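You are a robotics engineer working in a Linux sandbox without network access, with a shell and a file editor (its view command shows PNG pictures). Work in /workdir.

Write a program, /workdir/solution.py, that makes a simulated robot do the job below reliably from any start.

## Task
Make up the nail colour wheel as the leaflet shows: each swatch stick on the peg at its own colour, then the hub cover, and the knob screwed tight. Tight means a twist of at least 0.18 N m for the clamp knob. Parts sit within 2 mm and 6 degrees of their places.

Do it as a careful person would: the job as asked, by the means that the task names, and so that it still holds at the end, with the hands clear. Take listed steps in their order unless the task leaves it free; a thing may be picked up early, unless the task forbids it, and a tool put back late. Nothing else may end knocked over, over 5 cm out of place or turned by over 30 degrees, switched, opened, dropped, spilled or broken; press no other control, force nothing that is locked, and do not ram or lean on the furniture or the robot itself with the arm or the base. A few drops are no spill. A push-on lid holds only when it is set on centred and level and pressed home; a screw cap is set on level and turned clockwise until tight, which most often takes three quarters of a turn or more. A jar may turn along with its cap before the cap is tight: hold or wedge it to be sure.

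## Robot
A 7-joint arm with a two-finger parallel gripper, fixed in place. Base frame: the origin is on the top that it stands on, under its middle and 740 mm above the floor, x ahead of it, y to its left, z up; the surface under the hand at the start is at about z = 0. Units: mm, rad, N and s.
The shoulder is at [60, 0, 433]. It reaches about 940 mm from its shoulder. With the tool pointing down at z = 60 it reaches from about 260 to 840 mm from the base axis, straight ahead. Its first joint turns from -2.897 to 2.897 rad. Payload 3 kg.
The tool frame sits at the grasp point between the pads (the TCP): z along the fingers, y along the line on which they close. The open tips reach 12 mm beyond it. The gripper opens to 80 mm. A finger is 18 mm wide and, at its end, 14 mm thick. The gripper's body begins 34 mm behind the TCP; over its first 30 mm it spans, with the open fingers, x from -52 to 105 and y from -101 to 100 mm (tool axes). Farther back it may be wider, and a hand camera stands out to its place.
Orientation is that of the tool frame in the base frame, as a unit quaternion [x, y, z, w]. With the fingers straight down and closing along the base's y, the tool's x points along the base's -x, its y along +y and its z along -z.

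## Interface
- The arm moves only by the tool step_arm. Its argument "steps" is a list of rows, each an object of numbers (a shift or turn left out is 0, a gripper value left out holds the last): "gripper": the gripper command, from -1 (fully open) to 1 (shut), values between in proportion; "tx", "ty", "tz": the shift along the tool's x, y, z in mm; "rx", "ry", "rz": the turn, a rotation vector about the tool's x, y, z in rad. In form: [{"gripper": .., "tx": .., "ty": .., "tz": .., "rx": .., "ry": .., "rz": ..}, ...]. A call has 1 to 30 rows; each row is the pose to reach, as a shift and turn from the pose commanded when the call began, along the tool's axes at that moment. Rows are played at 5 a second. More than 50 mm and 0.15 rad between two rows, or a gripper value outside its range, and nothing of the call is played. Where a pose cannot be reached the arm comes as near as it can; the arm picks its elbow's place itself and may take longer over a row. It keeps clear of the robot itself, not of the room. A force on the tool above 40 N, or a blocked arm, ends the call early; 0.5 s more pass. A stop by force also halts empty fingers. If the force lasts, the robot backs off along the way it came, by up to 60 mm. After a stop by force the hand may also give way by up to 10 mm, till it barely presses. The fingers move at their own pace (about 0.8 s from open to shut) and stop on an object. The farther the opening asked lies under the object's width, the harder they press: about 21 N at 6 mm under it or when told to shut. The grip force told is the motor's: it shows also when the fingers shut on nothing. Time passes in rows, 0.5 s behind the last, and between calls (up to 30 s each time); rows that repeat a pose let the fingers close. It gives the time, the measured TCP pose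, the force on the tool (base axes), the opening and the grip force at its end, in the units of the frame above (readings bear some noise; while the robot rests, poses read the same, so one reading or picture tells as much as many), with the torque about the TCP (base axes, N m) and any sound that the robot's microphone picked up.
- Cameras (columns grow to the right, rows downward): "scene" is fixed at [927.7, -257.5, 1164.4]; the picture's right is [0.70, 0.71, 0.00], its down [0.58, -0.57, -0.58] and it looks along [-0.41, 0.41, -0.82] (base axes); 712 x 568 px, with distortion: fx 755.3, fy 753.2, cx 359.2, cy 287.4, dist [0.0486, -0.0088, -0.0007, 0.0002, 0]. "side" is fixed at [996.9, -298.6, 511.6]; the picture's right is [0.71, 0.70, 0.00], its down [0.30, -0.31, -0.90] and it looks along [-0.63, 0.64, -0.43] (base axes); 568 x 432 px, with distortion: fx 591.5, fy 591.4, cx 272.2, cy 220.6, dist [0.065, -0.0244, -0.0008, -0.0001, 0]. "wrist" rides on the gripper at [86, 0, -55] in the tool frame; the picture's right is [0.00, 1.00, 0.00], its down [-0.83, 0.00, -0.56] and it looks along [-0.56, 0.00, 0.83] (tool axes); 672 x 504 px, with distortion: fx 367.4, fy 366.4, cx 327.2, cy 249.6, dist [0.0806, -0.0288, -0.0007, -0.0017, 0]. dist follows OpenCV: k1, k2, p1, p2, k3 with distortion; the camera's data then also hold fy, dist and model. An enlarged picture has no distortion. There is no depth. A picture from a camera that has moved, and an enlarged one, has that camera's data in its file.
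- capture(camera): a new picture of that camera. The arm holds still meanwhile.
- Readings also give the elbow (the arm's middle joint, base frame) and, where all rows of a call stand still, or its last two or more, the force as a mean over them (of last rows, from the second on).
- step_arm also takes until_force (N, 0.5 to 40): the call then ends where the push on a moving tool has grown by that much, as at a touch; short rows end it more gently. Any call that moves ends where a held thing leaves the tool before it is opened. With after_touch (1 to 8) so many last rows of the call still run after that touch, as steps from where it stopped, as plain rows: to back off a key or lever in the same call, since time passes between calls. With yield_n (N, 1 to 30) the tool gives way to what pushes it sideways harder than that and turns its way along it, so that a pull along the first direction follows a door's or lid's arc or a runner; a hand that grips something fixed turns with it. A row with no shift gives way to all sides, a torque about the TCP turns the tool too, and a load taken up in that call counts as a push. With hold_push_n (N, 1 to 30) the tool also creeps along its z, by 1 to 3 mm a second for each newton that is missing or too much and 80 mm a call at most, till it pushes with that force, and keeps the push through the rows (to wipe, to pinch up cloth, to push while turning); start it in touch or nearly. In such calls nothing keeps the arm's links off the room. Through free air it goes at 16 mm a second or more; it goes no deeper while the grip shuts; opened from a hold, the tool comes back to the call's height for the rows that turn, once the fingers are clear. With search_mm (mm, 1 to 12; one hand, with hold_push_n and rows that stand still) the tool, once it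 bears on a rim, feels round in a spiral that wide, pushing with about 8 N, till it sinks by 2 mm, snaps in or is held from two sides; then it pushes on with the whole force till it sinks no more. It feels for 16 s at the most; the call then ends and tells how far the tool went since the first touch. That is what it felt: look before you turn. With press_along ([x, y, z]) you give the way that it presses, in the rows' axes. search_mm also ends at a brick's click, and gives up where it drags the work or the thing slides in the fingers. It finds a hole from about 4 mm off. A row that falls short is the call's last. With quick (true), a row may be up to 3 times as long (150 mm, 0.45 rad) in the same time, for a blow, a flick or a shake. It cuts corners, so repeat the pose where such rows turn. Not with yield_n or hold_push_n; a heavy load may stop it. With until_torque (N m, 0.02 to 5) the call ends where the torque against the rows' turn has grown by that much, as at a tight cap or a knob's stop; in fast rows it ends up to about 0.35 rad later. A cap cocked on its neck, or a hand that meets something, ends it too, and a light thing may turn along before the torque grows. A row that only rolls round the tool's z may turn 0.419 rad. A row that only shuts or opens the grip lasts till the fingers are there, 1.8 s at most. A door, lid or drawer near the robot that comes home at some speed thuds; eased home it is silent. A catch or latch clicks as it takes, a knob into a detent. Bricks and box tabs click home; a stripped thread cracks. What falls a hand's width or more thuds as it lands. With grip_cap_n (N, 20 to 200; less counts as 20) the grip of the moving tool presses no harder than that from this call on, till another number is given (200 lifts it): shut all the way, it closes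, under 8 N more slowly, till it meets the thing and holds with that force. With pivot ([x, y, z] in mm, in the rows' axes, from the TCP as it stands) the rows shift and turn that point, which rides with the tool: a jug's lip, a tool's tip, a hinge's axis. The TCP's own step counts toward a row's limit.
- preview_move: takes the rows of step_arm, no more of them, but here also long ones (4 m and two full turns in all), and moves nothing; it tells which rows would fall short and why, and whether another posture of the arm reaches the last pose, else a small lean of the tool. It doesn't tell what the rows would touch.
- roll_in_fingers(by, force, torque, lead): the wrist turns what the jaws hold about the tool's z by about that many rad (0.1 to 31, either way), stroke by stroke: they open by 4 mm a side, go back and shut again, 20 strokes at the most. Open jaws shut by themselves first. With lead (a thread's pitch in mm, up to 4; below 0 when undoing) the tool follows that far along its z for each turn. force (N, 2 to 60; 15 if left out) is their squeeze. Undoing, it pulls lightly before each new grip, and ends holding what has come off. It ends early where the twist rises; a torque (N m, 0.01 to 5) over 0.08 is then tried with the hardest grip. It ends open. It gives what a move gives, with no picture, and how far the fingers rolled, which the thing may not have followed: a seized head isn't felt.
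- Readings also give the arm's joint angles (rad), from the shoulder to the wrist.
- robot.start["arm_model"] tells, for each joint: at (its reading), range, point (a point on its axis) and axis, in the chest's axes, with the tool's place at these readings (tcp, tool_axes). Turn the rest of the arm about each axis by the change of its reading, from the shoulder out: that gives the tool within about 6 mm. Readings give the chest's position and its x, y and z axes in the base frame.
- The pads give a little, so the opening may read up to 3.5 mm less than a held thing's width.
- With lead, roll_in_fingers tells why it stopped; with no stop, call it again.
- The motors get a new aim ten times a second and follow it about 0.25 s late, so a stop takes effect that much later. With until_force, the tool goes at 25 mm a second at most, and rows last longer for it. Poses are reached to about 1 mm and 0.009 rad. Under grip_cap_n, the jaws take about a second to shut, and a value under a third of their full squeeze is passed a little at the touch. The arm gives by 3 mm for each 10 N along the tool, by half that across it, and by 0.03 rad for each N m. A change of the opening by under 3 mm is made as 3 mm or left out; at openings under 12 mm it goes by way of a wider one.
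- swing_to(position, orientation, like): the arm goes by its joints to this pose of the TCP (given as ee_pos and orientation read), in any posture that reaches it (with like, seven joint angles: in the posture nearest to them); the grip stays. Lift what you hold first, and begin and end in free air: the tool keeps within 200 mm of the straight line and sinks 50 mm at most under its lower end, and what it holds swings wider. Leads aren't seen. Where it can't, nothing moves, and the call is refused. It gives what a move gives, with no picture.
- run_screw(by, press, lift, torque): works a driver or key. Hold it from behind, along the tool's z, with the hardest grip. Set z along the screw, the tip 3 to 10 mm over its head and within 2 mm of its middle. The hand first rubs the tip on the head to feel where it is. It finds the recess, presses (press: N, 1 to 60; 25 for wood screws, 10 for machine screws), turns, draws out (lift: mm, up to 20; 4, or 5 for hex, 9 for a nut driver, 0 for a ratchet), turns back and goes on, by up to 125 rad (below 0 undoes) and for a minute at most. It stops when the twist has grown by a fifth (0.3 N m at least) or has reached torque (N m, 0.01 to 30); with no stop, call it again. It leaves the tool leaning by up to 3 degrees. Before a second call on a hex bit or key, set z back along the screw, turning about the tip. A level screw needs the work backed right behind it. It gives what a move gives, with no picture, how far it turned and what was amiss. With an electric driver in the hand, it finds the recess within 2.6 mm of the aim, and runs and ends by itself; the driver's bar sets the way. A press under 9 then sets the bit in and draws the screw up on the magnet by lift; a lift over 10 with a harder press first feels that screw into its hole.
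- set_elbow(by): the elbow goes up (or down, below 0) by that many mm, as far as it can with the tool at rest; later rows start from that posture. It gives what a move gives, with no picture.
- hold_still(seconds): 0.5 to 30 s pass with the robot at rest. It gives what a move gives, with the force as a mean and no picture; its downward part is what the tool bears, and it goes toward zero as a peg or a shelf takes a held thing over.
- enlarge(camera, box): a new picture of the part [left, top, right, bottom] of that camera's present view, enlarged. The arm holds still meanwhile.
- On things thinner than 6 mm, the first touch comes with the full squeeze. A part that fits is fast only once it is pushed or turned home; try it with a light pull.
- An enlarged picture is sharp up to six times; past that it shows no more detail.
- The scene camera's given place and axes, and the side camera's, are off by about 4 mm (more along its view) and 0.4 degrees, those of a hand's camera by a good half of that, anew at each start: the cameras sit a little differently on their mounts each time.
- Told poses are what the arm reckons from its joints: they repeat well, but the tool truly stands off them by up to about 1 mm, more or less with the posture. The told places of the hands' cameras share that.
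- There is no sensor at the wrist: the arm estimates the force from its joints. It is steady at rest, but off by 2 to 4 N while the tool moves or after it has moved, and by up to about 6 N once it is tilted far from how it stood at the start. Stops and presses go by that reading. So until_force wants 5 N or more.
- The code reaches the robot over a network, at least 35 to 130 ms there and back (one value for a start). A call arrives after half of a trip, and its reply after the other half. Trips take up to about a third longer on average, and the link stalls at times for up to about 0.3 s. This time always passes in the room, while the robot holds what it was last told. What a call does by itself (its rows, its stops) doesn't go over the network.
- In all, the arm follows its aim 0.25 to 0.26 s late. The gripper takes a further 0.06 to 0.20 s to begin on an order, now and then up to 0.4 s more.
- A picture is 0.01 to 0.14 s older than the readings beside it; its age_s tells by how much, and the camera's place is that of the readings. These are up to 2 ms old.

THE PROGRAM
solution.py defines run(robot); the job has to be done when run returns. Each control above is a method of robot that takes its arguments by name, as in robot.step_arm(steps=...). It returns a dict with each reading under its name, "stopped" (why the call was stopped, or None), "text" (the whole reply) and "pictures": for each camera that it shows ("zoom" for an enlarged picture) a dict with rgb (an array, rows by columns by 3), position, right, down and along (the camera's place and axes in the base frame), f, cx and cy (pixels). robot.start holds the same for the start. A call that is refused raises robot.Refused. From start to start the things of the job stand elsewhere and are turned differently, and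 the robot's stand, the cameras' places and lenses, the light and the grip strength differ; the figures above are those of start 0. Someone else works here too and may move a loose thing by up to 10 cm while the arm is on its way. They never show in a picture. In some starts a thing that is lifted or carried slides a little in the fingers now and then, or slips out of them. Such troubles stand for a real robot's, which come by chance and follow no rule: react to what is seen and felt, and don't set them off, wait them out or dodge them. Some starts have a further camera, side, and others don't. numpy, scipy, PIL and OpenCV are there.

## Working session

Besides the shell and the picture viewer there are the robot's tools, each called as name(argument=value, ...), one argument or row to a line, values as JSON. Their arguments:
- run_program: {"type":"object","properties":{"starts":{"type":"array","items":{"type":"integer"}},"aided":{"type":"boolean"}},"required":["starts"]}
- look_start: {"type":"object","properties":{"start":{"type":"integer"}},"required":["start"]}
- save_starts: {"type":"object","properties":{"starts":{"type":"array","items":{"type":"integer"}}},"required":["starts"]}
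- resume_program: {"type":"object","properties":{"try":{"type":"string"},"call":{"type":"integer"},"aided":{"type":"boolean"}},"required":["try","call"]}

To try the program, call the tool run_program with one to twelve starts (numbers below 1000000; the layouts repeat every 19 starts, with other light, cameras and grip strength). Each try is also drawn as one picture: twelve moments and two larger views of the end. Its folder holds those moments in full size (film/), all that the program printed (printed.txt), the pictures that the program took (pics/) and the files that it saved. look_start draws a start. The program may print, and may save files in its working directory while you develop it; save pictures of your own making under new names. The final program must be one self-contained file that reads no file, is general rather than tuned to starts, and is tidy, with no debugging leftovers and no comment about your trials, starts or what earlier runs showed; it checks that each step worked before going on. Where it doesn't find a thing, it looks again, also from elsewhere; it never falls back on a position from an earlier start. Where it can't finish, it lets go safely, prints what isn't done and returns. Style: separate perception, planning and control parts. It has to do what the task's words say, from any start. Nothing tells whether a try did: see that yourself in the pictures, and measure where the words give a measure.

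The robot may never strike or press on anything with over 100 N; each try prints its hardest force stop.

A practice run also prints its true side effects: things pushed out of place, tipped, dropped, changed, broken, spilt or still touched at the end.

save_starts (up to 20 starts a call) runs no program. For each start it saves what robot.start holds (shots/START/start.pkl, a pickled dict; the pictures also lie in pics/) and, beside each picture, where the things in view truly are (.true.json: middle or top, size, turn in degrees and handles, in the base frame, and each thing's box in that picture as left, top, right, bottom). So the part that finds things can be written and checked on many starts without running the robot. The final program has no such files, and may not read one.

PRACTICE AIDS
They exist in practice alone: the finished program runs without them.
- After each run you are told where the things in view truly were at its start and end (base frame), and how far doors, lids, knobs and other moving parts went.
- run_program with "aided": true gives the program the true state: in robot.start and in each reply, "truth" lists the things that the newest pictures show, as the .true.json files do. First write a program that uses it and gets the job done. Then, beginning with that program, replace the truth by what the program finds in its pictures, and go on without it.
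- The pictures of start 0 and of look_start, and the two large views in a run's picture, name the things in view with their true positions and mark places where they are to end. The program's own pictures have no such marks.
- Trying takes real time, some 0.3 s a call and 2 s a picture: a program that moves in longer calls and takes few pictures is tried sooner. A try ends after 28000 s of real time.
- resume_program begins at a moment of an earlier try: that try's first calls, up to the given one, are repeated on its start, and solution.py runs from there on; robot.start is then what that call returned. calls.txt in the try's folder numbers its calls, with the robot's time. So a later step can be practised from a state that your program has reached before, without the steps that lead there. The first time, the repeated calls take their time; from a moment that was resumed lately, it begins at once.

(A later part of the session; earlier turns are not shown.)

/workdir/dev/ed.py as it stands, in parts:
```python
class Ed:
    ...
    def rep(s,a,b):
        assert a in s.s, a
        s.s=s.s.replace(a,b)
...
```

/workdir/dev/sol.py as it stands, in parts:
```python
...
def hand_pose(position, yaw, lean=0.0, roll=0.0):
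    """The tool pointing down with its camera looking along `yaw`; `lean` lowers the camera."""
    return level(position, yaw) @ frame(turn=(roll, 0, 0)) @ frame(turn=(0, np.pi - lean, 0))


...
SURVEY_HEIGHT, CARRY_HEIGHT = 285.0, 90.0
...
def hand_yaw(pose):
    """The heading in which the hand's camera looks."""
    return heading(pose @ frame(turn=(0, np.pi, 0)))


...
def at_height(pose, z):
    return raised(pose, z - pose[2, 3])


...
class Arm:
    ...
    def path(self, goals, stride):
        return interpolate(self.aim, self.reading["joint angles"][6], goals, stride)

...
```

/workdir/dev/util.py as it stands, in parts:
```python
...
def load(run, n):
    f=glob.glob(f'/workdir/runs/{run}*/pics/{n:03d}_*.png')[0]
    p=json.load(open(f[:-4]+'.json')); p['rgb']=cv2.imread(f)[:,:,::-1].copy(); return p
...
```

```bash
cd /workdir && cat src/p1_see.py
```

```text
# ======================================================================================
# Perception
# ======================================================================================

class View:
    """A picture with its camera. `mount` corrects the camera's told pose."""

    def __init__(self, picture, mount=np.eye(4)):
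        self.image = np.asarray(picture["rgb"], np.float32)
        axes = np.column_stack([picture["right"], picture["down"], picture["along"]])
        self.told = frame(picture["position"], Rotation.from_matrix(axes).as_rotvec())
        self.pose = self.told @ mount
        self.focal = np.array([picture["f"], picture.get("fy", picture["f"])], float)
        self.centre = np.array([picture["cx"], picture["cy"]], float)
        self.distortion = np.array(picture.get("dist", np.zeros(5)), float)
        self.clear = np.zeros(self.image.shape[:2], np.uint8)
        self.clear[3:-3, 3:-3] = 1

    @property
    def eye(self):
        return self.pose[:3, 3]

    def project(self, points):
        local = (np.asarray(points, float) - self.eye) @ self.pose[:3, :3]
        depth = np.maximum(local[..., 2], 1.0)
        x, y = local[..., 0] / depth, local[..., 1] / depth
        k1, k2, p1, p2, k3 = self.distortion
        r2 = np.minimum(x * x + y * y, 2.5)
        gain = 1 + r2 * (k1 + r2 * (k2 + r2 * k3))
        bent = np.stack([x * gain + 2 * p1 * x * y + p2 * (r2 + 2 * x * x),
                         y * gain + 2 * p2 * x * y + p1 * (r2 + 2 * y * y)], -1)
        return np.clip(bent * self.focal + self.centre, -2e4, 2e4)

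    def pixels_per_mm(self, points):
        return self.focal[0] / np.maximum((points - self.eye) @ self.pose[:3, 2], 1.0)

    def sample(self, pixels, layer=None):
        """The values of the picture, or of a layer of its size, at these pixels."""
        layer = self.image if layer is None else layer
        grid = np.atleast_2d(pixels[..., 0]), np.atleast_2d(pixels[..., 1])
        values = cv2.remap(layer, *(g.astype(np.float32) for g in grid), cv2.INTER_LINEAR)
        return values.reshape(pixels.shape[:-1] + layer.shape[2:])

    def shows(self, points, clear=None):
        return self.sample(self.project(points), self.clear if clear is None else clear) > 0

    def colour(self, points):
        """The median colour of those of the points that are in sight, or None."""
        seen = self.shows(points)
        return np.median(self.sample(self.project(points))[seen], axis=0) if seen.sum() > 2 else None

    def without(self, solids, margin=1.0):
        """The mask of what is in sight past these convex solids, given by their corners."""
        clear = self.clear.copy()
        for points in solids:
            outline = cv2.convexHull(np.round(self.project(points)).astype(np.int32))
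            width = min(margin * self.pixels_per_mm(points.mean(0)), 20.0)
            cv2.fillConvexPoly(clear, outline, 0)
            cv2.polylines(clear, [outline], True, 0, int(2 * width) + 1)
        return clear

    def from_above(self, middle, half, height, step):
        """The square round `middle` on a level plane: its points, colours and mask of sight."""
        line = np.arange(-half, half + step / 2, step)
        x, y = np.meshgrid(middle[0] + line, middle[1] + line)
        points = np.stack([x, y, np.full_like(x, height)], -1)
        pixels = self.project(points)
        blur = 0.4 * step * self.pixels_per_mm(points.mean((0, 1)))
        smooth = cv2.GaussianBlur(self.image, (0, 0), float(np.clip(blur, 0.3, 4.0)))
        return points, self.sample(pixels, smooth), self.sample(pixels, self.clear)


@dataclass
class Edges:
    """Points on a thing's edges, in its own frame. `outward` points across the edge;
    `sign` is 1 where the inner side is the brighter one, -1 the darker one, 0 either."""
    point: np.ndarray
    tangent: np.ndarray
    outward: np.ndarray
    sign: np.ndarray
    feature: np.ndarray

    @staticmethod
    def of(feature, point, tangent, outward, sign, keep=True):
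        point = np.asarray(point, float)
        count = len(point)
        edges = Edges(point, np.broadcast_to(tangent, point.shape), np.broadcast_to(outward, point.shape),
                      np.full(count, sign), np.full(count, feature, "U12"))
        return edges[np.broadcast_to(keep, count)]

    @staticmethod
    def join(pieces):
        return Edges(*map(np.concatenate, zip(*(vars(piece).values() for piece in pieces))))

    def __getitem__(self, keep):
        return Edges(*(column[keep] for column in vars(self).values()))


def circle_edges(feature, eye, radius, z, sign, count, facing=(-1.0, 1.0)):
    """A level circle, or the part whose outer side faces the eye within the given cosines."""
    outward = unit((np.arange(count) + 0.5) * 2 * np.pi / count)
    point = radius * outward + [0, 0, z]
    sight = eye - point
    cosine = np.sum(sight * outward, 1) / np.linalg.norm(sight, axis=1)
    return Edges.of(feature, point, np.cross([0, 0, 1], outward), outward, sign,
                    (cosine >= facing[0]) & (cosine <= facing[1]))


def wheel_edges(eye):
    pieces = [circle_edges("hub", eye, HUB_RADIUS - BEVEL / 2, SEAT_Z - BEVEL, 1, 120, (-1, -0.03)),
              circle_edges("rim", eye, RIM_INNER, SEAT_Z - BEVEL, -1, 120, (0.05, 1)),
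              circle_edges("rim", eye, RIM_OUTER - BEVEL / 2, SEAT_Z - BEVEL, 0, 120, (-1, -0.3))]
    for index, side in product(range(len(COLOURS)), (-1, 1)):
        along = unit((index + 0.5) * SECTOR + side * DIVIDER_HALF_ANGLE)
        point = np.arange(43.0, 71.0, 3.0)[:, None] * along + [0, 0, FLOOR_Z]
        passing = point + (eye - point) * (SEAT_Z - FLOOR_Z) / (eye[2] - FLOOR_Z)
        radius = np.hypot(passing[:, 0], passing[:, 1])
        pieces.append(Edges.of("divider", point, along, side * np.cross([0, 0, 1], along), 1,
                               (radius > HUB_RADIUS + 2) & (radius < RIM_INNER - 2)))
    return Edges.join(pieces)


def nail_edges(eye):
    """The outline of the nail's front, which is half of an ellipsoid."""
    pole = (eye - NAIL_MIDDLE) / NAIL_AXES
    size = np.linalg.norm(pole)
    first = np.cross([1.0, 0.0, 0.0], pole)
    first /= np.linalg.norm(first)
    second = np.cross(pole / size, first)
    angle = np.linspace(0, 2 * np.pi, 40, endpoint=False)[:, None]
    ring = pole / size ** 2 + np.sqrt(1 - size ** -2) * (np.cos(angle) * first + np.sin(angle) * second)
    tangent = (np.cos(angle) * second - np.sin(angle) * first) * NAIL_AXES
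    outward = ring / NAIL_AXES
    return Edges.of("nail", NAIL_MIDDLE + ring * NAIL_AXES, tangent / np.linalg.norm(tangent, axis=1)[:, None],
                    outward / np.linalg.norm(outward, axis=1)[:, None], 0, ring[:, 0] > -0.2)


def stick_edges(eye):
    across = np.linspace(-3.0, 3.0, 5)
    end_z = BEVEL - BAR_THICKNESS if eye[0] < BAR_END else 0.0
    pieces = [circle_edges("hole", eye, HOLE_RADIUS, 0.0, -1, 14), nail_edges(eye),
              Edges.of("end", [(BAR_END, y, end_z) for y in across], (0, 1, 0), (-1, 0, 0), 1),
              Edges.of("root", [(NAIL_ROOT, y, 0.0) for y in across], (0, 1, 0), (1, 0, 0), 0)]
    for side in (-1, 1):
        z = BEVEL - BAR_THICKNESS if side * eye[1] > BAR_HALF_WIDTH else 0.0
        points = [(x, side * BAR_HALF_WIDTH, z) for x in np.arange(-3.0, 46.0, 3.0)]
        pieces.append(Edges.of("side", points, (1, 0, 0), (0, side, 0), 1))
    return Edges.join(pieces)


def cover_edges(eye):
    disc_z = -BOSS_HEIGHT - BEVEL
    return Edges.join([circle_edges("disc", eye, COVER_RADIUS - BEVEL, disc_z, 0, 60, (-1, -0.03)),
                       circle_edges("disc", eye, COVER_RADIUS - BEVEL, disc_z, 1, 60, (0.1, 1)),
                       circle_edges("boss", eye, BOSS_RADIUS - BEVEL, -BEVEL, 1, 36, (0.1, 1)),
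                       circle_edges("bore", eye, BORE_RADIUS, 0.0, -1, 20)])


def knob_edges(eye):
    return Edges.join([circle_edges("top", eye, KNOB_RADIUS, 0.0, -1, 48, (-1, 0.0)),
                       circle_edges("skirt", eye, KNOB_RADIUS, -KNOB_GRIP_HEIGHT, 0, 36, (0.15, 1))])


@dataclass
class Matches:
    """Where a view shows the edges of a thing."""
    edges: Edges
    pixel: np.ndarray
    normal: np.ndarray
    scale: np.ndarray
    found: np.ndarray

    def errors(self, view, pose):
        """How far, in mm, the thing's edges at this pose lie from the ones seen."""
        offset = view.project(apply(pose, self.edges.point)) - self.pixel
        return np.sum(offset * self.normal, 1) / self.scale


def edges_in_view(view, outline, pose, clear):
    """A thing's edges that are in sight, with their pixels and outward normals in the picture."""
    edges = outline(apply(inverse(pose), view.eye))
    edges = edges[view.shows(apply(pose, edges.point), clear)] if len(edges.point) else edges
    pixel = view.project(apply(pose, edges.point))
    along = view.project(apply(pose, edges.point + 0.2 * edges.tangent)) - pixel
    across = view.project(apply(pose, edges.point + 0.2 * edges.outward)) - pixel
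    normal = along[:, ::-1] * [-1, 1] / (np.linalg.norm(along, axis=1)[:, None] + 1e-9)
    return edges, pixel, normal * np.where(np.sum(normal * across, 1) < 0, -1, 1)[:, None]


def edge_strength(slope, sign):
    """The strength of an edge from the outward slopes of the three colours."""
    rise = slope @ np.array([0.25, 0.3, 0.45], np.float32)
    return np.linalg.norm(slope, axis=-1) * (sign * rise <= 0)


def match_edges(view, outline, pose, reach, clear=None):
    """Looks for each edge up to `reach` mm to either side of where the pose puts it."""
    edges, pixel, normal = edges_in_view(view, outline, pose, clear)
    scale = view.pixels_per_mm(apply(pose, edges.point))
    if len(pixel) == 0:
        return Matches(edges, pixel, normal, scale, np.zeros(0, bool))
    span = max(reach * float(np.median(scale)), 2.0)
    steps = np.arange(-np.ceil(span) - 2, np.ceil(span) + 2.1, 0.5)
    line = pixel[:, None] + steps[:, None] * normal[:, None]
    along = normal[:, None, ::-1] * [-1, 1]
    profile = np.mean([view.sample(line + shift * along) for shift in (-1.5, -0.5, 0.5, 1.5)], axis=0)
    slope = 2 * gaussian_filter1d(profile, 1.6, axis=1, order=1) / (profile.mean(1, keepdims=True) + 25)
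    strength = edge_strength(slope, edges.sign[:, None])
    before, at, after = strength[:, :-2], strength[:, 1:-1], strength[:, 2:]
    peak = (at >= before) & (at > after) & (np.abs(steps[1:-1]) <= span)
    rating = peak * at * np.exp(-(steps[1:-1] / span) ** 2)
    best = np.arange(len(pixel)), rating.argmax(1)
    curve = np.minimum(before[best] - 2 * at[best] + after[best], -1e-6)
    offset = steps[1:-1][best[1]] + np.clip(0.25 * (before[best] - after[best]) / curve, -0.25, 0.25)
    found = peak[best] & (at[best] > 0.018)
    return Matches(edges, pixel + offset[:, None] * normal, normal, scale, found)


@dataclass
class Fit:
    """A fitted pose, with the share of its edges that the picture bears out: in all, and by feature."""
    pose: np.ndarray
    quality: float = 0.0
    support: dict = field(default_factory=dict)

    def bears_out(self, **least):
        return all(self.support.get(feature, 0.0) >= share for feature, share in least.items())


def judge(view, outline, pose, clear=None):
    """How well a view bears a pose out."""
    matches = match_edges(view, outline, pose, 1.2, clear)
    good = matches.found & (np.abs(matches.errors(view, pose)) < np.maximum(0.45, 0.9 / matches.scale))
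    names, counts = np.unique(matches.edges.feature, return_counts=True)
    shares = [float(good[matches.edges.feature == name].mean()) for name in names]
    in_sight = len(good) / len(outline(apply(inverse(pose), view.eye)).point)
    quality = np.average(shares, weights=counts ** 0.5) * min(1.0, in_sight / 0.8) if shares else 0.0
    return Fit(pose, float(quality), dict(zip(map(str, names), shares)))


def fit_pose(view, outline, guess, spread, reaches=(2.5, 1.5, 0.8), clear=None):
    """Refines a pose. `spread` tells how far it may be off along and about the thing's axes."""
    spread = np.array(spread, float)
    free = np.flatnonzero(spread)

    def moved(values):
        change = np.zeros(6)
        change[free] = values * spread[free]
        return guess @ frame(change[:3], change[3:])

    values = np.zeros(len(free))
    for reach in reaches:
        matches = match_edges(view, outline, moved(values), reach, clear)
        if matches.found.sum() < 8:
            return Fit(guess)
        noise = np.maximum(0.2 * reach, 0.3 / matches.scale)
        for _ in range(5):
            errors = matches.errors(view, moved(values))
            slopes = np.column_stack([matches.errors(view, moved(values + 1e-3 * step)) - errors
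                                      for step in np.eye(len(free))]) / 1e-3
            weight = matches.found / (noise ** 2 + errors ** 2) / 3
            values = values - np.linalg.solve(slopes.T @ (weight[:, None] * slopes) + np.eye(len(free)),
                                              slopes.T @ (weight * errors) + values)
    return judge(view, outline, moved(values), clear)


def best_nearby(view, outline, guess, changes, blur, clear=None):
    """Of the poses `guess @ change`, the one whose edges meet the most edges in the picture."""
    edges, _, normal = edges_in_view(view, outline, guess, clear)
    if len(normal) < 8:
        return guess
    sigma = max(blur * view.pixels_per_mm(guess[:3, 3]), 1.0)
    smooth = cv2.GaussianBlur(np.log(view.image + 25), (0, 0), sigma)
    poses = guess @ np.array(changes)
    pixels = view.project(edges.point @ poses[:, :3, :3].transpose(0, 2, 1) + poses[:, None, :3, 3])
    slope = view.sample(pixels + sigma * normal, smooth) - view.sample(pixels - sigma * normal, smooth)
    strength = edge_strength(slope, edges.sign) * (view.sample(pixels, view.clear) > 0)
    weight = np.array([np.sum(edges.feature == name) for name in edges.feature]) ** -0.5
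    return poses[np.argmax((strength / (strength + 0.25)) @ weight)]


def edge_maps(view, middle, half, height, step, directions):
    """On a level plane: its points, and how clear an edge is for each outward direction and sign."""
    points, colours, clear = view.from_above(middle, half, height, step)
    inside = cv2.erode(clear, np.ones((5, 5), np.uint8))
    colours = np.log(colours + 25)
    slope_x, slope_y = (cv2.Sobel(colours, cv2.CV_32F, *order) / 8 for order in ((1, 0), (0, 1)))
    total = np.sqrt(np.sum(slope_x ** 2 + slope_y ** 2, -1)) + 1e-6
    maps = {}
    for index in range(directions):
        x, y, _ = unit(index * 2 * np.pi / directions).astype(np.float32)
        aligned = (edge_strength(x * slope_x + y * slope_y, 1) / total) ** 6 * total / (total + 0.04)
        maps[index, 1] = cv2.dilate(aligned * inside, np.ones((3, 3), np.uint8))
    for index in range(directions):
        maps[index, -1] = maps[(index + directions // 2) % directions, 1]
        maps[index, 0] = np.maximum(maps[index, 1], maps[index, -1])
    return points, maps


def search_outline(view, shape, height, middle, half, count, step=1.25, directions=24):
    """Level poses, best first, at which a view shows a shape within a square of a level plane."""
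    pad, tile = int(80 / step), int(shape.tile / step)
    points, maps = edge_maps(view, middle, half + pad * step, height, step, directions)
    best, best_yaw = np.zeros(points.shape[:2], np.float32), np.zeros(points.shape[:2])
    last = len(points) - pad
    for top, left, yaw in product(range(pad, last, tile), range(pad, last, tile), shape.yaws):
        bottom, right = min(top + tile, last), min(left + tile, last)
        centre = points[(top + bottom) // 2, (left + right) // 2]
        pose = level(centre, yaw) @ frame(-np.array(shape.middle))
        edges = shape.outline(apply(inverse(pose), view.eye))
        rays = apply(pose, edges.point) - view.eye
        on_plane = view.eye + rays * (height - view.eye[2]) / rays[:, 2:]
        shifts = np.clip(np.round((on_plane - centre)[:, :2] / step), -pad, pad).astype(int)
        angles = np.arctan2(edges.outward[:, 1], edges.outward[:, 0]) + yaw
        indices = np.round(angles * directions / (2 * np.pi)).astype(int) % directions
        score = sum(maps[index, sign][top + y:bottom + y, left + x:right + x]
                    for (x, y), index, sign in zip(shifts, indices, edges.sign)) / len(shifts)
        best_yaw[top:bottom, left:right][score > best[top:bottom, left:right]] = yaw
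        best[top:bottom, left:right] = np.maximum(best[top:bottom, left:right], score)
    return [level(points[spot], best_yaw[spot]) @ frame(-np.array(shape.middle))
            for spot in peaks(best, 0.3, int(11 / step), count)]


def peaks(score, least, spacing, count):
    """The places (row, column) of a map's highest separate peaks."""
    score, places = score.copy(), []
    while len(places) < count and score.max() > least:
        row, column = np.unravel_index(score.argmax(), score.shape)
        places.append((row, column))
        cv2.circle(score, (int(column), int(row)), spacing, 0.0, -1)
    return places


def tint(colours):
    """Brightness and two colour contrasts, on a scale on which the light only adds a constant."""
    red, green, blue = np.moveaxis(np.log(np.asarray(colours, np.float32) + 0.12), -1, 0)
    return np.stack([0.25 * (red + green + blue), red - green, 0.5 * (red + green) - blue], -1)


def spot_wheel(view, middle=(300.0, 0.0), half=850.0, step=3.0):
    """The likeliest places of the ring of colours in a view, as (likeness, pose)."""
    points, colours, clear = view.from_above(middle, half, FLOOR_Z + 3, step)
    tints = tint(colours / max(np.percentile(view.image, 90), 1.0))
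    line = np.arange(-round(RIM_INNER / step), round(RIM_INNER / step) + 1) * step
    x, y = np.meshgrid(line, line)
    ring = ((np.hypot(x, y) > HUB_RADIUS + 3) & (np.hypot(x, y) < RIM_INNER - 3)).astype(np.float32)
    mean_of = ring / ring.sum()
    variance = np.sum(cv2.filter2D(tints ** 2, -1, mean_of) - cv2.filter2D(tints, -1, mean_of) ** 2, -1)
    seen = cv2.filter2D(clear.astype(np.float32), -1, mean_of) > 0.6
    best, best_yaw = np.zeros(seen.shape, np.float32), np.zeros(seen.shape)
    for yaw in np.arange(0, 2 * np.pi, SECTOR / 3):
        sector = np.round((yaw - np.arctan2(y, x)) / SECTOR).astype(int) % len(COLOURS)
        pattern = tint(list(COLOURS.values()))[sector]
        pattern = pattern - np.sum(pattern * mean_of[..., None], (0, 1))
        pattern /= np.sqrt(np.sum(pattern ** 2 * mean_of[..., None]))
        score = sum(cv2.filter2D(tints[..., k], -1, pattern[..., k] * mean_of) for k in range(3))
        score *= seen / np.sqrt(np.maximum(variance, 0) + 0.03)
        best_yaw[score > best] = yaw
        best = np.maximum(best, score)
    return [(float(best[spot]), level(points[spot] * [1, 1, 0], best_yaw[spot]))
            for spot in peaks(best, 0.35, int(60 / step), 3)]




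def nearby(shift, turn=0.0, steps=4):
    """Level changes of pose on a grid of shifts and turns up to the given sizes."""
    shifts = np.linspace(-shift, shift, 2 * steps + 1)
    turns = np.linspace(-turn, turn, 5) if turn else [0.0]
    return [level((x, y, 0.0), yaw) for x, y, yaw in product(shifts, shifts, turns)]


def fit_wheel_afar(view, guess):
    """The wheel's fit in a view that shows all of it, from a rough guess."""
    spots = spot_wheel(view, guess[:2, 3], 150.0, 2.0)
    if not spots or spots[0][0] < 0.6:
        return Fit(guess)
    guess = best_nearby(view, wheel_edges, spots[0][1], nearby(5.0, 0.1), 1.0)
    return fit_pose(view, wheel_edges, guess, (4, 4, 3, 0.008, 0.008, 0.05), (3.0, 2.0, 1.2, 0.8))


def calibrate(sights):
    """The hand camera's mount, the wheel's pose and the misfit in mm, from pairs of the camera's
    told pose and the wheel's pose seen from it. The wheel stands level on the table."""
    start = level(sights[-1][1][:3, 3] * [1, 1, 0], heading(sights[-1][1]))
    spread = np.array([3, 3, 3, 0.005, 0.005, 0.005, 50, 50, 0.1])
    noise = np.array([0.25, 0.25, 0.25, 0.002, 0.002, 0.001])

    def poses(values):
        change = values * spread
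        return frame(change[:3], change[3:6]), start @ level((*change[6:8], 0.0), change[8])

    def misfits(values):
        mount, wheel = poses(values)
        return np.array([difference(wheel, told @ mount @ inverse(told) @ seen) for told, seen in sights])

    best = least_squares(lambda values: np.r_[values, np.ravel(misfits(values) / noise)], np.zeros(9)).x
    return *poses(best), max(np.abs(misfits(best)[:, :3]).max(), np.abs(best[:6]).max() / 5)


@dataclass(frozen=True)
class Shape:
    """What is needed to find one kind of loose part."""
    outline: callable
    thickness: float
    supports: tuple
    yaws: tuple
    middle: tuple
    tile: float
    least: float


STICK = Shape(stick_edges, BAR_THICKNESS, (RAIL_TOP, BOARD_TOP, 0.0), tuple(np.arange(72) * np.pi / 36),
              (38.0, 0.0, 0.0), 300.0, 0.74)
COVER = Shape(cover_edges, COVER_HEIGHT, (BOARD_TOP, 0.0), (0.0,), (0.0, 0.0, 0.0), 40.0, 0.7)
KNOB = Shape(knob_edges, KNOB_HEIGHT, (BOARD_TOP, 0.0), (0.0,), (0.0, 0.0, 0.0), 40.0, 0.8)
SHAPES = {**dict.fromkeys(COLOURS, STICK), "cover": COVER, "knob": KNOB}


def find_parts(view, shape, middle, half, count):
    """Fits of the parts of one shape that a view shows within a square, best first."""
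    spread = (3.0, 3.0, 1.0, 0.0, 0.0, 0.08 if len(shape.yaws) > 1 else 0.0)
    fits = [fit_pose(view, shape.outline, guess, spread, (2.5, 1.5)) for support in shape.supports
            for guess in search_outline(view, shape, support + shape.thickness, middle, half, count)]
    found = {}
    for fit in sorted(fits, key=lambda fit: -fit.quality):
        place = apply(fit.pose, shape.middle)
        pixel = view.project(place)
        if fit.quality >= shape.least and all(apart(pixel, other) > 12 * view.pixels_per_mm(place) for other in found):
            found[tuple(pixel)] = fit
    return list(found.values())


def colour_mismatch(view, pose):
    """How unlike each of the colours a stick's nail is, allowing for shade and gloss."""
    nail = view.colour(apply(pose, [(x, y, 2.0) for x in np.arange(55.0, 70.0, 2.0) for y in (-3.5, -1.2, 1.2, 3.5)]))
    bar = view.colour(apply(pose, [(x, y, 0.0) for x in np.arange(36.0, 49.0, 2.0) for y in (-2.0, 0.0, 2.0)]))
    if nail is None or bar is None:
        return {}
    paint = (np.array(list(COLOURS.values())) * [1.0, 1.04, 1.12]) ** 2.2
    mismatch = [np.linalg.norm((np.exp(shade) * (paint + gloss)) ** (1 / 2.2) - nail / (bar + 1), axis=1)
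                + 0.06 * shade ** 2
                for shade, gloss in product(np.linspace(-1.8, 1.2, 21), (0.01, 0.025, 0.05, 0.08, 0.12))]
    return dict(zip(COLOURS, np.min(mismatch, axis=0)))


def sight_parts(view, shapes, middle, half):
    """What a view shows within a square, as (doubt, name, pose) for each name that a part may have."""
    sightings = []
    for shape in shapes:
        for fit in find_parts(view, shape, middle, half, 14 if shape is STICK else 3):
            names = (colour_mismatch(view, fit.pose) if shape is STICK
                     else {name: 0.0 for name in SHAPES if SHAPES[name] is shape})
            sightings += [(mismatch + 0.5 * (1 - fit.quality), name, fit.pose) for name, mismatch in names.items()]
    return sightings


def same_part(a, b):
    """Whether two sightings are of one part, though they may differ about its height."""
    return apart(a[:3, 3], b[:3, 3]) < 32 and abs(apply(inverse(a), b[:3, 3])[1]) < 14


def name_parts(sightings, last_known):
    """Gives each name to one part at most, the clearest cases first."""
    def doubt(sighting):
        value, name, pose = sighting
        return value - 0.12 * (name in last_known and same_part(last_known[name], pose))

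    named = {}
    for sighting in sorted(sightings, key=doubt):
        _, name, pose = sighting
        if doubt(sighting) < 0.3 and name not in named and not any(same_part(pose, other) for other in named.values()):
            named[name] = pose
    return named


def fit_held_stick(view, guess, clear):
    """The fit of a stick in the fingers, where it may have slid or tipped."""
    spread = (1.5, 0.4, 0.8, 0.03, 0.02, 0.01)
    fit = fit_pose(view, stick_edges, guess, spread, (1.5, 1.0, 0.6), clear)
    return fit


def track_wheel(view, guess, clear):
    return fit_pose(view, wheel_edges, guess, (2.0, 2.0, 0.5, 0.002, 0.002, 0.02), (2.0, 1.2, 0.7), clear)
```

```bash
cd /workdir && cat src/p2_plan.py src/p3_control.py src/p4_job.py; cat dev/mk.sh dev/dbg.py dev/x_ins.py dev/util.py dev/ed.py
```

```text
# ======================================================================================
# Planning
# ======================================================================================

SHOULDER = np.array([60.0, 0.0, 433.0])
WRIST_MIDDLE = -0.785
SURVEY_HEIGHT, CARRY_HEIGHT = 285.0, 90.0


def azimuth(position):
    return float(np.arctan2(position[1] - SHOULDER[1], position[0] - SHOULDER[0]))


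def hand_yaw(pose):
    """The heading in which the hand's camera looks."""
    return heading(pose @ frame(turn=(0, np.pi, 0)))


def twist(pose, near=-WRIST_MIDDLE):
    """The hand's yaw against the arm's plane: about what the last joint turns back from zero."""
    return near + wrap(hand_yaw(pose) - azimuth(pose[:3, 3]) - near)


def interpolate(start, last_joint, goals, stride):
    """Rows along straight lines. A large turn goes the way that keeps the last joint in its range."""
    poses, twisted = [], twist(start, -last_joint)
    for goal in goals:
        turn = wrap(hand_yaw(goal) - hand_yaw(start))
        twisted += turn - wrap(azimuth(goal[:3, 3]) - azimuth(start[:3, 3]))
        if abs(turn) > 0.3:
            turn, twisted = turn + twist(goal) - twisted, twist(goal)
        shift = goal[:3, 3] - start[:3, 3]
        rest = difference(start, level((0, 0, 0), -turn) @ goal)[3:]
        count = int(max(np.linalg.norm(shift) / stride, (abs(turn) + np.linalg.norm(rest)) / 0.135)) + 1
        for share in np.arange(1, count + 1) / count:
            pose = level((0, 0, 0), share * turn) @ start @ frame(turn=share * rest)
            pose[:3, 3] = start[:3, 3] + share * shift
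            poses.append(pose)
        start = goal
    return poses


def raised(pose, by):
    return frame((0, 0, by)) @ pose


def at_height(pose, z):
    return raised(pose, z - pose[2, 3])


def looking_at(target, yaw, distance, lean=0.0):
    """The tool pose from which the camera has the target in the middle of its picture."""
    turned = hand_pose((0, 0, 0), yaw, lean)
    return frame(target - apply(turned, CAMERA_PLACE + distance * CAMERA_AXIS)) @ turned


def within_reach(pose, least=320.0, most=720.0):
    """The pose, shifted along its radius so that the wrist has room."""
    wrist = apply(pose, (0, 0, -210.0))
    radius = apart(wrist, SHOULDER)
    return frame((np.clip(radius, least, most) - radius) * unit(azimuth(wrist))) @ pose


def sweep(position, count):
    """Evenly spread yaws, in an order that the last joint can follow at this position."""
    return azimuth(position) - WRIST_MIDDLE + (np.arange(count) - (count - 1) / 2) * 2 * np.pi / count


def stick_grasp(stick, depth=5.0, along=29.0):
    return hand_pose(apply(stick, (along, 0.0, 0.0)) + [0, 0, depth], heading(stick))


# ======================================================================================
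# Control
# ======================================================================================

class Trouble(Exception):
    """A step did not work."""


class Arm:
    """Moves the tool through poses, and takes pictures with the hand's camera."""

    ROWS_PER_CALL = 20

    def __init__(self, robot):
        self.robot = robot
        self.reading = robot.start
        self.aim = self.pose
        self.mount = np.eye(4)

    @property
    def pose(self):
        return frame(self.reading["ee_pos"], Rotation.from_quat(self.reading["orientation"]).as_rotvec())

    @property
    def opening(self):
        return self.reading["width"]

    def rows(self, poses, opening=None):
        grip = {} if opening is None else {"gripper": 1 - 2 * float(opening) / FULL_OPENING}
        return [dict(zip(("tx", "ty", "tz", "rx", "ry", "rz"), difference(self.aim, pose).tolist()), **grip)
                for pose in poses]

    def path(self, goals, stride):
        return interpolate(self.aim, self.reading["joint angles"][6], goals, stride)

    def note(self, reading, aim):
        """Keeps track of the commanded pose, from which rows count. Tells whether the tool is at `aim`."""
        self.reading = reading
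        error = difference(aim, self.pose)
        arrived = not reading["stopped"] and close(aim, self.pose, 2.5, 0.03)
        shift_gain = 0.2 if arrived else 1.0
        turn_gain = 0.1 if np.linalg.norm(error[3:]) < 0.012 else 1.0
        self.aim = aim @ frame(shift_gain * error[:3], turn_gain * error[3:])
        return arrived

    def reaches(self, *goals):
        poses = self.path(goals, 60.0)
        poses = [poses[i] for i in np.unique(np.linspace(0, len(poses) - 1, 30).round().astype(int))]
        try:
            return "every row is in reach" in self.robot.preview_move(steps=self.rows(poses))["text"]
        except self.robot.Refused:
            return False

    def move(self, *goals, opening=None, stride=40.0, **guards):
        """Goes through the poses in straight lines. Tells whether the tool came to the last."""
        poses = self.path(goals, stride)
        for first in range(0, len(poses), self.ROWS_PER_CALL):
            part = poses[first:first + self.ROWS_PER_CALL]
            reading = self.robot.step_arm(steps=self.rows(part + part[-1:], opening), **guards)
            if not self.note(reading, part[-1]):
                return False
        return True

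    def go(self, *goals, **options):
        if not self.move(*goals, **options):
            raise Trouble("the arm did not get there: " + (self.reading["stopped"] or "out of reach"))

    def grip(self, opening):
        self.note(self.robot.step_arm(steps=self.rows([self.aim] * 2, opening)), self.aim)

    def raise_elbow(self):
        self.note(self.robot.set_elbow(by=400.0), self.aim)

    def look(self):
        """A picture of the hand's camera, with the fingers masked out."""
        view = View(self.robot.capture(camera="wrist")["pictures"]["wrist"], self.mount)
        view.clear = view.without([apply(self.pose, finger) for finger in fingers(self.opening)], 0.3)
        return view


class Job:
    """The steps of the job, and what is known of the things on the table."""

    def __init__(self, robot):
        self.robot = robot
        self.arm = Arm(robot)
        self.wheel = None
        self.parts = {}
        self.done = []

    def travel(self, goal, **options):
        """Goes up, across and down. The hand turns only above the wheel, where there is room."""
        start = self.arm.aim
        height = max(start[2, 3], goal[2, 3], CARRY_HEIGHT)
        way = [at_height(start, height)]
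        if abs(wrap(hand_yaw(goal) - hand_yaw(start))) > 0.3 and height < SURVEY_HEIGHT - 20:
            middle = np.r_[self.wheel[:2, 3], height]
            self.arm.go(*way, hand_pose(middle, hand_yaw(start)), **options)
            self.arm.raise_elbow()
            way = [hand_pose(middle, hand_yaw(goal))]
        self.arm.go(*way, at_height(goal, height), goal, **options)

    def spot_wheel(self):
        spots = [spot for name, picture in self.robot.start["pictures"].items() if name == "scene" for spot in spot_wheel(View(picture))]
        self.wheel = max(spots, key=lambda spot: spot[0])[1]
        self.arm.go(at_height(self.arm.pose, max(SURVEY_HEIGHT, self.arm.pose[2, 3])))
        self.arm.go(frame(np.r_[self.wheel[:2, 3], SURVEY_HEIGHT] - self.arm.pose[:3, 3]) @ self.arm.pose)

    def calibrate(self):
        sights = []
        for yaw in np.tile(sweep(self.wheel[:3, 3], 4), 3):
            self.travel(looking_at(self.wheel[:3, 3] + 10 * unit(yaw) + [0, 0, 15], yaw, 190.0))
            view = self.arm.look()
            fit = fit_wheel_afar(view, self.wheel)
            if fit.quality > 0.7:
                self.wheel = fit.pose
                sights = sights[-3:] + [(view.told, fit.pose)]
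                mount, wheel, misfit = calibrate(sights)
                if len(sights) == 4 and misfit < 0.8:
                    self.arm.mount, self.wheel = mount, wheel
                    return
        raise Trouble("the wheel was not seen well enough to measure it")

    def survey(self, names):
        sightings = []
        centre = self.wheel[:3, 3] * [1, 1, 0]
        for yaw in sweep(centre, 6)[::-1]:
            self.travel(within_reach(hand_pose(centre + [0, 0, SURVEY_HEIGHT] + 30 * unit(yaw), yaw, 0.08)))
            view = self.arm.look()
            sightings += sight_parts(view, {SHAPES[name] for name in names}, view.eye + 220 * unit(yaw), 270.0)
        self.parts.update(name_parts(sightings, {}))

    def hidden(self, view, *solids):
        placed = [solid for name in self.done if name in COLOURS for solid in stick_solids(seat(self.wheel, name))]
        return view.without([post_solid(self.wheel), *placed, *solids])

    def pick_stick(self, name, depth):
        self.travel(at_height(stick_grasp(self.parts[name]), CARRY_HEIGHT), opening=24.0)
        view = self.arm.look()
        named = name_parts(sight_parts(view, [STICK], apply(self.parts[name], STICK.middle), 60.0), self.parts)
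        stick = fit_pose(view, stick_edges, named[name], (1, 1, 1, 0.01, 0.01, 0.02), (1.2, 0.7)).pose
        grasp = stick_grasp(stick, depth)
        self.arm.go(raised(grasp, 16.0))
        self.arm.go(grasp, until_force=8.0)
        self.arm.grip(0.0)
        return inverse(self.arm.pose) @ stick

    def place_stick(self, name, held):
        self.travel(raised(seat(self.wheel, name), 18.0) @ inverse(held))
        view = self.arm.look()
        stick = fit_held_stick(view, self.arm.pose @ held, view.without([post_solid(self.wheel)])).pose
        self.wheel = track_wheel(view, self.wheel, self.hidden(view, *stick_solids(stick))).pose
        held = inverse(self.arm.pose) @ stick
        goal = seat(self.wheel, name) @ inverse(held)
        self.arm.go(raised(goal, 10.0))
        self.arm.move(raised(goal, 0.3), stride=2.5, until_force=6.0)
        self.arm.grip(16.0)
        self.arm.go(raised(self.arm.pose, 14.0), stride=7.0)
        self.arm.go(at_height(self.arm.pose, CARRY_HEIGHT))
        view = self.arm.look()
        fit = fit_pose(view, stick_edges, seat(self.wheel, name), (1, 1, 1, 0.01, 0.03, 0.02), (2.0, 1.2, 0.7), view.without([post_solid(self.wheel)]))
        self.done.append(name)
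        return fit


#!/bin/bash
cd /workdir; cat src/p[0-9]*.py | python3 -c "import sys; print(sys.stdin.read().rstrip())" > dev/sol.py; cp dev/sol.py solution.py
if [ -n "$1" ]; then cat dev/dbg.py "$@" >> solution.py; fi
python3 -m py_compile solution.py

import pickle as _pk, builtins as _b, time as _time
np.set_printoptions(suppress=True, linewidth=200)
_LOG = []
def _p6(P, ref=None):
    d = difference(np.eye(4) if ref is None else ref, P)
    return f"{d[:3].round(2)} {np.degrees(d[3:]).round(1)}"
def _sup(f): return f"q={f.quality:.2f} " + " ".join(f"{k}:{v:.2f}" for k, v in f.support.items())
class _Robot:
    def __init__(s, r): s._r = r; s.start = r.start; s.Refused = r.Refused; s.n = 0; s.truth = None; s.last = r.start
    def __getattr__(s, name):
        def call(**kw):
            s.n += 1
            r = getattr(s._r, name)(**kw)
            if r.get('truth'): s.truth = r['truth']
            if name in ('capture', 'enlarge'): _LOG.append(dict(n=s.n, pic=list(r['pictures'].values())[0], reading={k: v for k, v in s.last.items() if k != 'pictures'}, truth=r.get('truth')))
            elif name != 'preview_move':
                s.last = r
                t = r['text'].split('time_s')[0].strip().replace('\n', ' ')
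                if r.get('stopped') or 'sound' in r or name not in ('step_arm', 'set_elbow') or 'out of reach' in t:
                    print(f"   [{s.n} {r['time_s']:.0f}s {name}] {r['ee_pos']} F={r['force']} T={r['ft_torque']} w={r['width']} stopped={(r.get('stopped') or '')[:70]} {r.get('sound','')} | {t[:200]}")
            return r
        return call

def run(robot):
    robot = _Robot(robot)
    job = Job(robot); arm = job.arm
    def measure(name, held):
        job.travel(raised(seat(job.wheel, name), 18.0) @ inverse(held))
        view = arm.look()
        f = fit_pose(view, stick_edges, arm.pose @ held, (1.5, 0.4, 1.5, 0.03, 0.05, 0.01), (3, 2, 1.0, 0.6), view.without([post_solid(job.wheel)]))
        w = track_wheel(view, job.wheel, job.hidden(view, *stick_solids(f.pose)))
        print('  held change', _p6(f.pose, arm.pose @ held), min(f.support.values()), 'wheel change', _p6(w.pose, job.wheel), round(min(w.support.values()), 2))
        job.wheel = w.pose
        return inverse(arm.pose) @ f.pose
    try:
        job.spot_wheel(); job.calibrate(); job.survey(list(SHAPES))
        tests = {'red': [(0.7, 0, 12), (0, 0.7, 12), (1.1, 0, 12), (-1.1, 0, 12)], 'orange': [(0, 1.1, 12), (2, 0, 8), (0, 2.0, 8)], 'yellow': [(-2, 0, 8), (0, -2.5, 15)]}
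        for i, name in enumerate(COLOURS):
            print(name, robot.n)
            held = job.pick_stick(name, 4.0)
            for dx, dy, force in tests.get(name, []) + [(0, 0, 12)]:
                held = measure(name, held)
                goal = seat(job.wheel, name) @ frame((dx, dy, 0)) @ inverse(held)
                arm.go(raised(goal, 10.0))
                ok = arm.move(raised(goal, 0.3), stride=2.0, until_force=force)
                print('  test', dx, dy, force, ok, 'stick at', _p6(arm.pose @ held, seat(job.wheel, name)))
                if not ok:
                    arm.note(robot.step_arm(steps=arm.rows([arm.aim] * 5), hold_push_n=6, search_mm=3), arm.aim)
                    print('  search', arm.reading['text'].split('time_s')[0][:300], 'stick at', _p6(arm.pose @ held, seat(job.wheel, name)), arm.reading['force'], arm.reading['time_s'])
            arm.grip(16.0)
            arm.go(raised(arm.aim, 14.0), stride=7.0)
            arm.go(at_height(arm.aim, CARRY_HEIGHT))
            view = arm.look()
            fit = fit_pose(view, stick_edges, seat(job.wheel, name), (1, 1, 1, 0.01, 0.03, 0.02), (2.0, 1.2, 0.7), view.without([post_solid(job.wheel)]))
            job.done.append(name)
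            print('  seated', _p6(fit.pose, seat(job.wheel, name)), _sup(fit), arm.reading['elbow'])
    finally:
        _pk.dump(dict(log=_LOG, mount=job.arm.mount, wheel=job.wheel, parts=job.parts), open('out.pkl', 'wb'))
import pickle, numpy as np, cv2
def sheet(ims, cols, path, names=None, scale=1.0):
    out=[]
    h=max(i.shape[0] for i in ims); w=max(i.shape[1] for i in ims)
    for k,i in enumerate(ims):
        c=np.zeros((h,w,3),np.uint8); c[:i.shape[0],:i.shape[1]]=i[:,:,::-1]
        if scale!=1: c=cv2.resize(c,None,fx=scale,fy=scale,interpolation=cv2.INTER_AREA)
        if names: cv2.putText(c,str(names[k]),(5,20),0,0.6,(0,255,255),2)
        out.append(c)
    while len(out)%cols: out.append(out[0]*0)
    cv2.imwrite(path,np.vstack([np.hstack(out[i:i+cols]) for i in range(0,len(out),cols)]))
import json, glob, os
def load(run, n):
    f=glob.glob(f'/workdir/runs/{run}*/pics/{n:03d}_*.png')[0]
    p=json.load(open(f[:-4]+'.json')); p['rgb']=cv2.imread(f)[:,:,::-1].copy(); return p
def draw(view, outline, pose, im=None, clear=None, k=1):
    import sol
    im=view.image.astype(np.uint8).copy() if im is None else im
    m=sol.match_edges(view,outline,pose,1.1,clear); e=m.errors(view,pose)
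    for p,f,r in zip(view.project(sol.apply(pose,m.edges.point)),m.found,e):
        cv2.circle(im,tuple(int(round(x)) for x in p),k,(0,255,0) if f and abs(r)<0.45 else (255,0,0),-1)
    return im
def overlay(v,items,box,k=3,gain=1.0,extra=None):
    """items: (outline,pose,clear)"""
    import sol
    x0,y0,x1,y1=box
    im=cv2.resize(np.clip(v.image[y0:y1,x0:x1]*gain,0,255).astype(np.uint8),None,fx=k,fy=k,interpolation=cv2.INTER_CUBIC)
    P=lambda q: tuple(int(round(x)) for x in (q-[x0,y0]+0.5)*k-0.5)
    for outline,p,clear in items:
        m=sol.match_edges(v,outline,p,1.2,clear); e=m.errors(v,p)
        for q,f,r,s in zip(v.project(sol.apply(p,m.edges.point)),m.found,e,m.scale):
            cv2.circle(im,P(q),2 if k>1 else 1,(0,255,0) if f and abs(r)<max(0.45,0.9/s) else (255,0,0),-1)
    if extra is not None:
        for q in v.project(extra): cv2.circle(im,P(q),1,(0,128,255),-1)
    return im
def entry(o,n):
    import sol
    l=[l for l in o['log'] if l['n']==n][0]; r=l['reading']
    H=sol.frame(r['ee_pos'],sol.Rotation.from_quat(r['orientation']).as_rotvec())
    v=sol.View(l['pic'],o['mount']); v.clear=v.without([sol.apply(H,f) for f in sol.fingers(r['width'])],0.3)
    return v,H,l
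np.set_printoptions(suppress=True,linewidth=200)
def p6(P,ref=np.eye(4)):
    import sol
    d=sol.difference(ref,P); return f"{d[:3].round(2)} {np.degrees(d[3:]).round(2)}"
class Ed:
    def __init__(s,p): s.p='/workdir/src/'+p; s.s=open(s.p).read()
    def __enter__(s): return s
    def __exit__(s,t,*a):
        if t is None: open(s.p,'w').write(s.s)
    def rep(s,a,b):
        assert a in s.s, a
        s.s=s.s.replace(a,b)
    def between(s,a,b,new):
        i=s.s.index(a); j=s.s.index(b,i+1) if b else len(s.s)
        s.s=s.s[:i]+new+s.s[j:]
    def add(s,t): s.s=s.s.rstrip()+'\n\n\n'+t.strip('\n')+'\n\n\n'
```

View /workdir/start0/pics/000_scene.png

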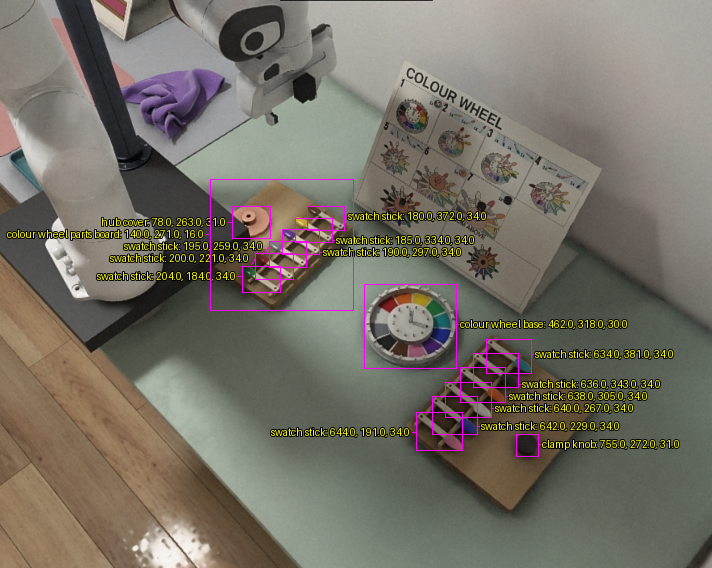

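```bash
cd /workdir && python3 -c "
import pickle,numpy as np
L=pickle.load(open('dev/layouts.pkl','rb'))
print(type(L), len(L))
k=list(L)[0] if isinstance(L,dict) else 0
print(L[k])
" | cut -c1-2500; ls shots/0 shots/0/pics; cat runs/009_start13/printed.txt | head -30
```

```text
<class 'dict'> 19
[('colour wheel base', [462.0, 318.0, 30.0], 85.0), ('swatch stick', [200.0, 221.0, 34.0], -173.0), ('swatch stick', [638.0, 305.0, 34.0], 3.0), ('swatch stick', [185.0, 334.0, 34.0], -173.0), ('swatch stick', [204.0, 184.0, 34.0], -173.0), ('swatch stick', [634.0, 381.0, 34.0], 3.0), ('swatch stick', [642.0, 229.0, 34.0], 3.0), ('swatch stick', [190.0, 297.0, 34.0], -173.0), ('swatch stick', [644.0, 191.0, 34.0], 3.0), ('swatch stick', [180.0, 372.0, 34.0], -173.0), ('swatch stick', [636.0, 343.0, 34.0], 3.0), ('swatch stick', [195.0, 259.0, 34.0], -173.0), ('swatch stick', [640.0, 267.0, 34.0], 3.0), ('hub cover', [78.0, 263.0, 31.0], -173.0), ('clamp knob', [755.0, 272.0, 31.0], -177.0), ('colour wheel parts board', [140.0, 271.0, 16.0], 7.0)]
shots/0:
pics
start.pkl

shots/0/pics:
000_scene.json
000_scene.png
000_scene.true.json
000_side.json
000_side.png
000_side.true.json
000_wrist.json
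000_wrist.png
000_wrist.true.json
start      [-0.2 -0.6 -0.1] [0. 0. 0.] F [0.5, 0.9, -1.4]
turn       [0.1 0.  0.2] [-3.  5.  3.] F [0.4, 0.7, -0.4]
[0.52, 0.38, 0.087, 2.44, -0.101, 0.328, 0.194] [225.0, 102.1, 696.3]
elbow      [ 0.2 -0.1  0.1] [-3.  3.  1.] F [0.4, 0.7, -0.5]
[0.52, 0.38, 0.086, 2.44, -0.101, 0.328, 0.194] [225.0, 102.1, 696.3] 4.0 
down45     [-0.2 -0.2 -0.1] [-3.  3.  1.] F [-1.3, -0.2, -1.8]
hold       [-0.2 -0.3  0. ] [-3.  3.  1.] F [-1.2, -0.3, -1.8]
1,1,-8     [-0.2 -0.4  0.4] [-1.  4.  1.] F [-0.4, -0.6, 0.1]
-4         [ 0.  -0.4  0.5] [-1.  4.  1.] F [-1.3, 0.6, -0.3]
-6 guard   [ 0.  -0.3 -0.1] [-3.  3.  1.] F [-0.4, 1.3, 0.3]
.5,0,0     [-0.4 -0.2  0. ] [-3.  3.  1.] F [-0.4, 1.3, 0.3]
.5,0,0     [-0.1 -0.1  0. ] [-3.  3.  1.] F [-0.3, 1.5, 0.9]
0,-1,0     [-0.1 -0.6 -0.1] [-3.  3.  1.] F [-0.3, 1.3, 0.6]
+10        [ 0.  -0.2 -0.1] [-0.  2.  1.] F [-1.0, 1.3, -0.1]
-5         [ 0.3 -0.2 -0.1] [-0.  2.  1.] F [0.1, 1.2, -0.1]
-5         [ 0.2 -0.3  0.4] [-0.  2.  1.] F [-0.1, 0.2, 1.2]
turn       [ 0.1 -0.1  0.3] [ 3. -0.  1.] F [0.0, -1.3, -2.0]
[1.063, 0.415, -0.374, 2.428, 0.438, 0.354, 1.904] [182.0, 158.0, 691.0]
elbow      [ 0.2 -0.1  0.3] [ 3. -0.  4.] F [0.0, -1.3, -1.9]
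[1.063, 0.415, -0.372, 2.428, 0.438, 0.354, 1.902] [182.0, 158.0, 691.0] 22.2 
down45     [-0.3 -0.3 -0.1] [ 3. -0.  4.] F [-0.7, 0.6, -0.7]
hold       [-0.2 -0.3  0. ] [ 3. -0.  4.] F [-0.7, 0.5, -0.5]
1,1,-8     [-0.7 -0.6  0.5] [ 3. -0.  4.] F [-0.2, -0.1, 0.5]
-4         [0.4 0.2 0.6] [ 1. -1.  4.] F [-0.3, -0.3, -0.2]
-6 guard   [-0.7 -0.3  0.2] [ 3. -0.  4.] F [-1.4, -1.2, 0.6]
.5,0,0     [ 0.4 -0.3  0.5] [ 3. -0.  4.] F [-1.8, -1.6, 1.0]
.5,0,0     [-0.1 -0.3  0.5] [ 3. -0.  4.] F [-1.7, -1.6, 1.0]
0,-1,0     [-0.3 -0.6  0.3] [ 3. -0.  4.] F [-1.8, -1.4, 1.4]
+10        [-0.1 -0.7 -0.4] [ 3. -0.  4.] F [-0.4, -0.1, -0.3]
-5         [ 0.3 -0.5  0.3] [ 1. -1.  4.] F [0.5, 0.0, 0.7]
```

```bash
cd /workdir && python3 - <<'E'
import sys; sys.path.insert(0,'dev')
from ed import Ed
with Ed('p4_job.py') as e:
    e.rep('''        height = max(start[2, 3], goal[2, 3], CARRY_HEIGHT)
        way = [at_height(start, height)]
''','''        height = max(goal[2, 3], CARRY_HEIGHT)
        way = [at_height(start, max(height, start[2, 3]))]
        if start[2, 3] > 200 > height:
            way.append(hand_pose(np.r_[self.wheel[:2, 3], 150.0], hand_yaw(start)))
''')
E
dev/mk.sh dev/x_ins.py
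```

```text
(no output)
```

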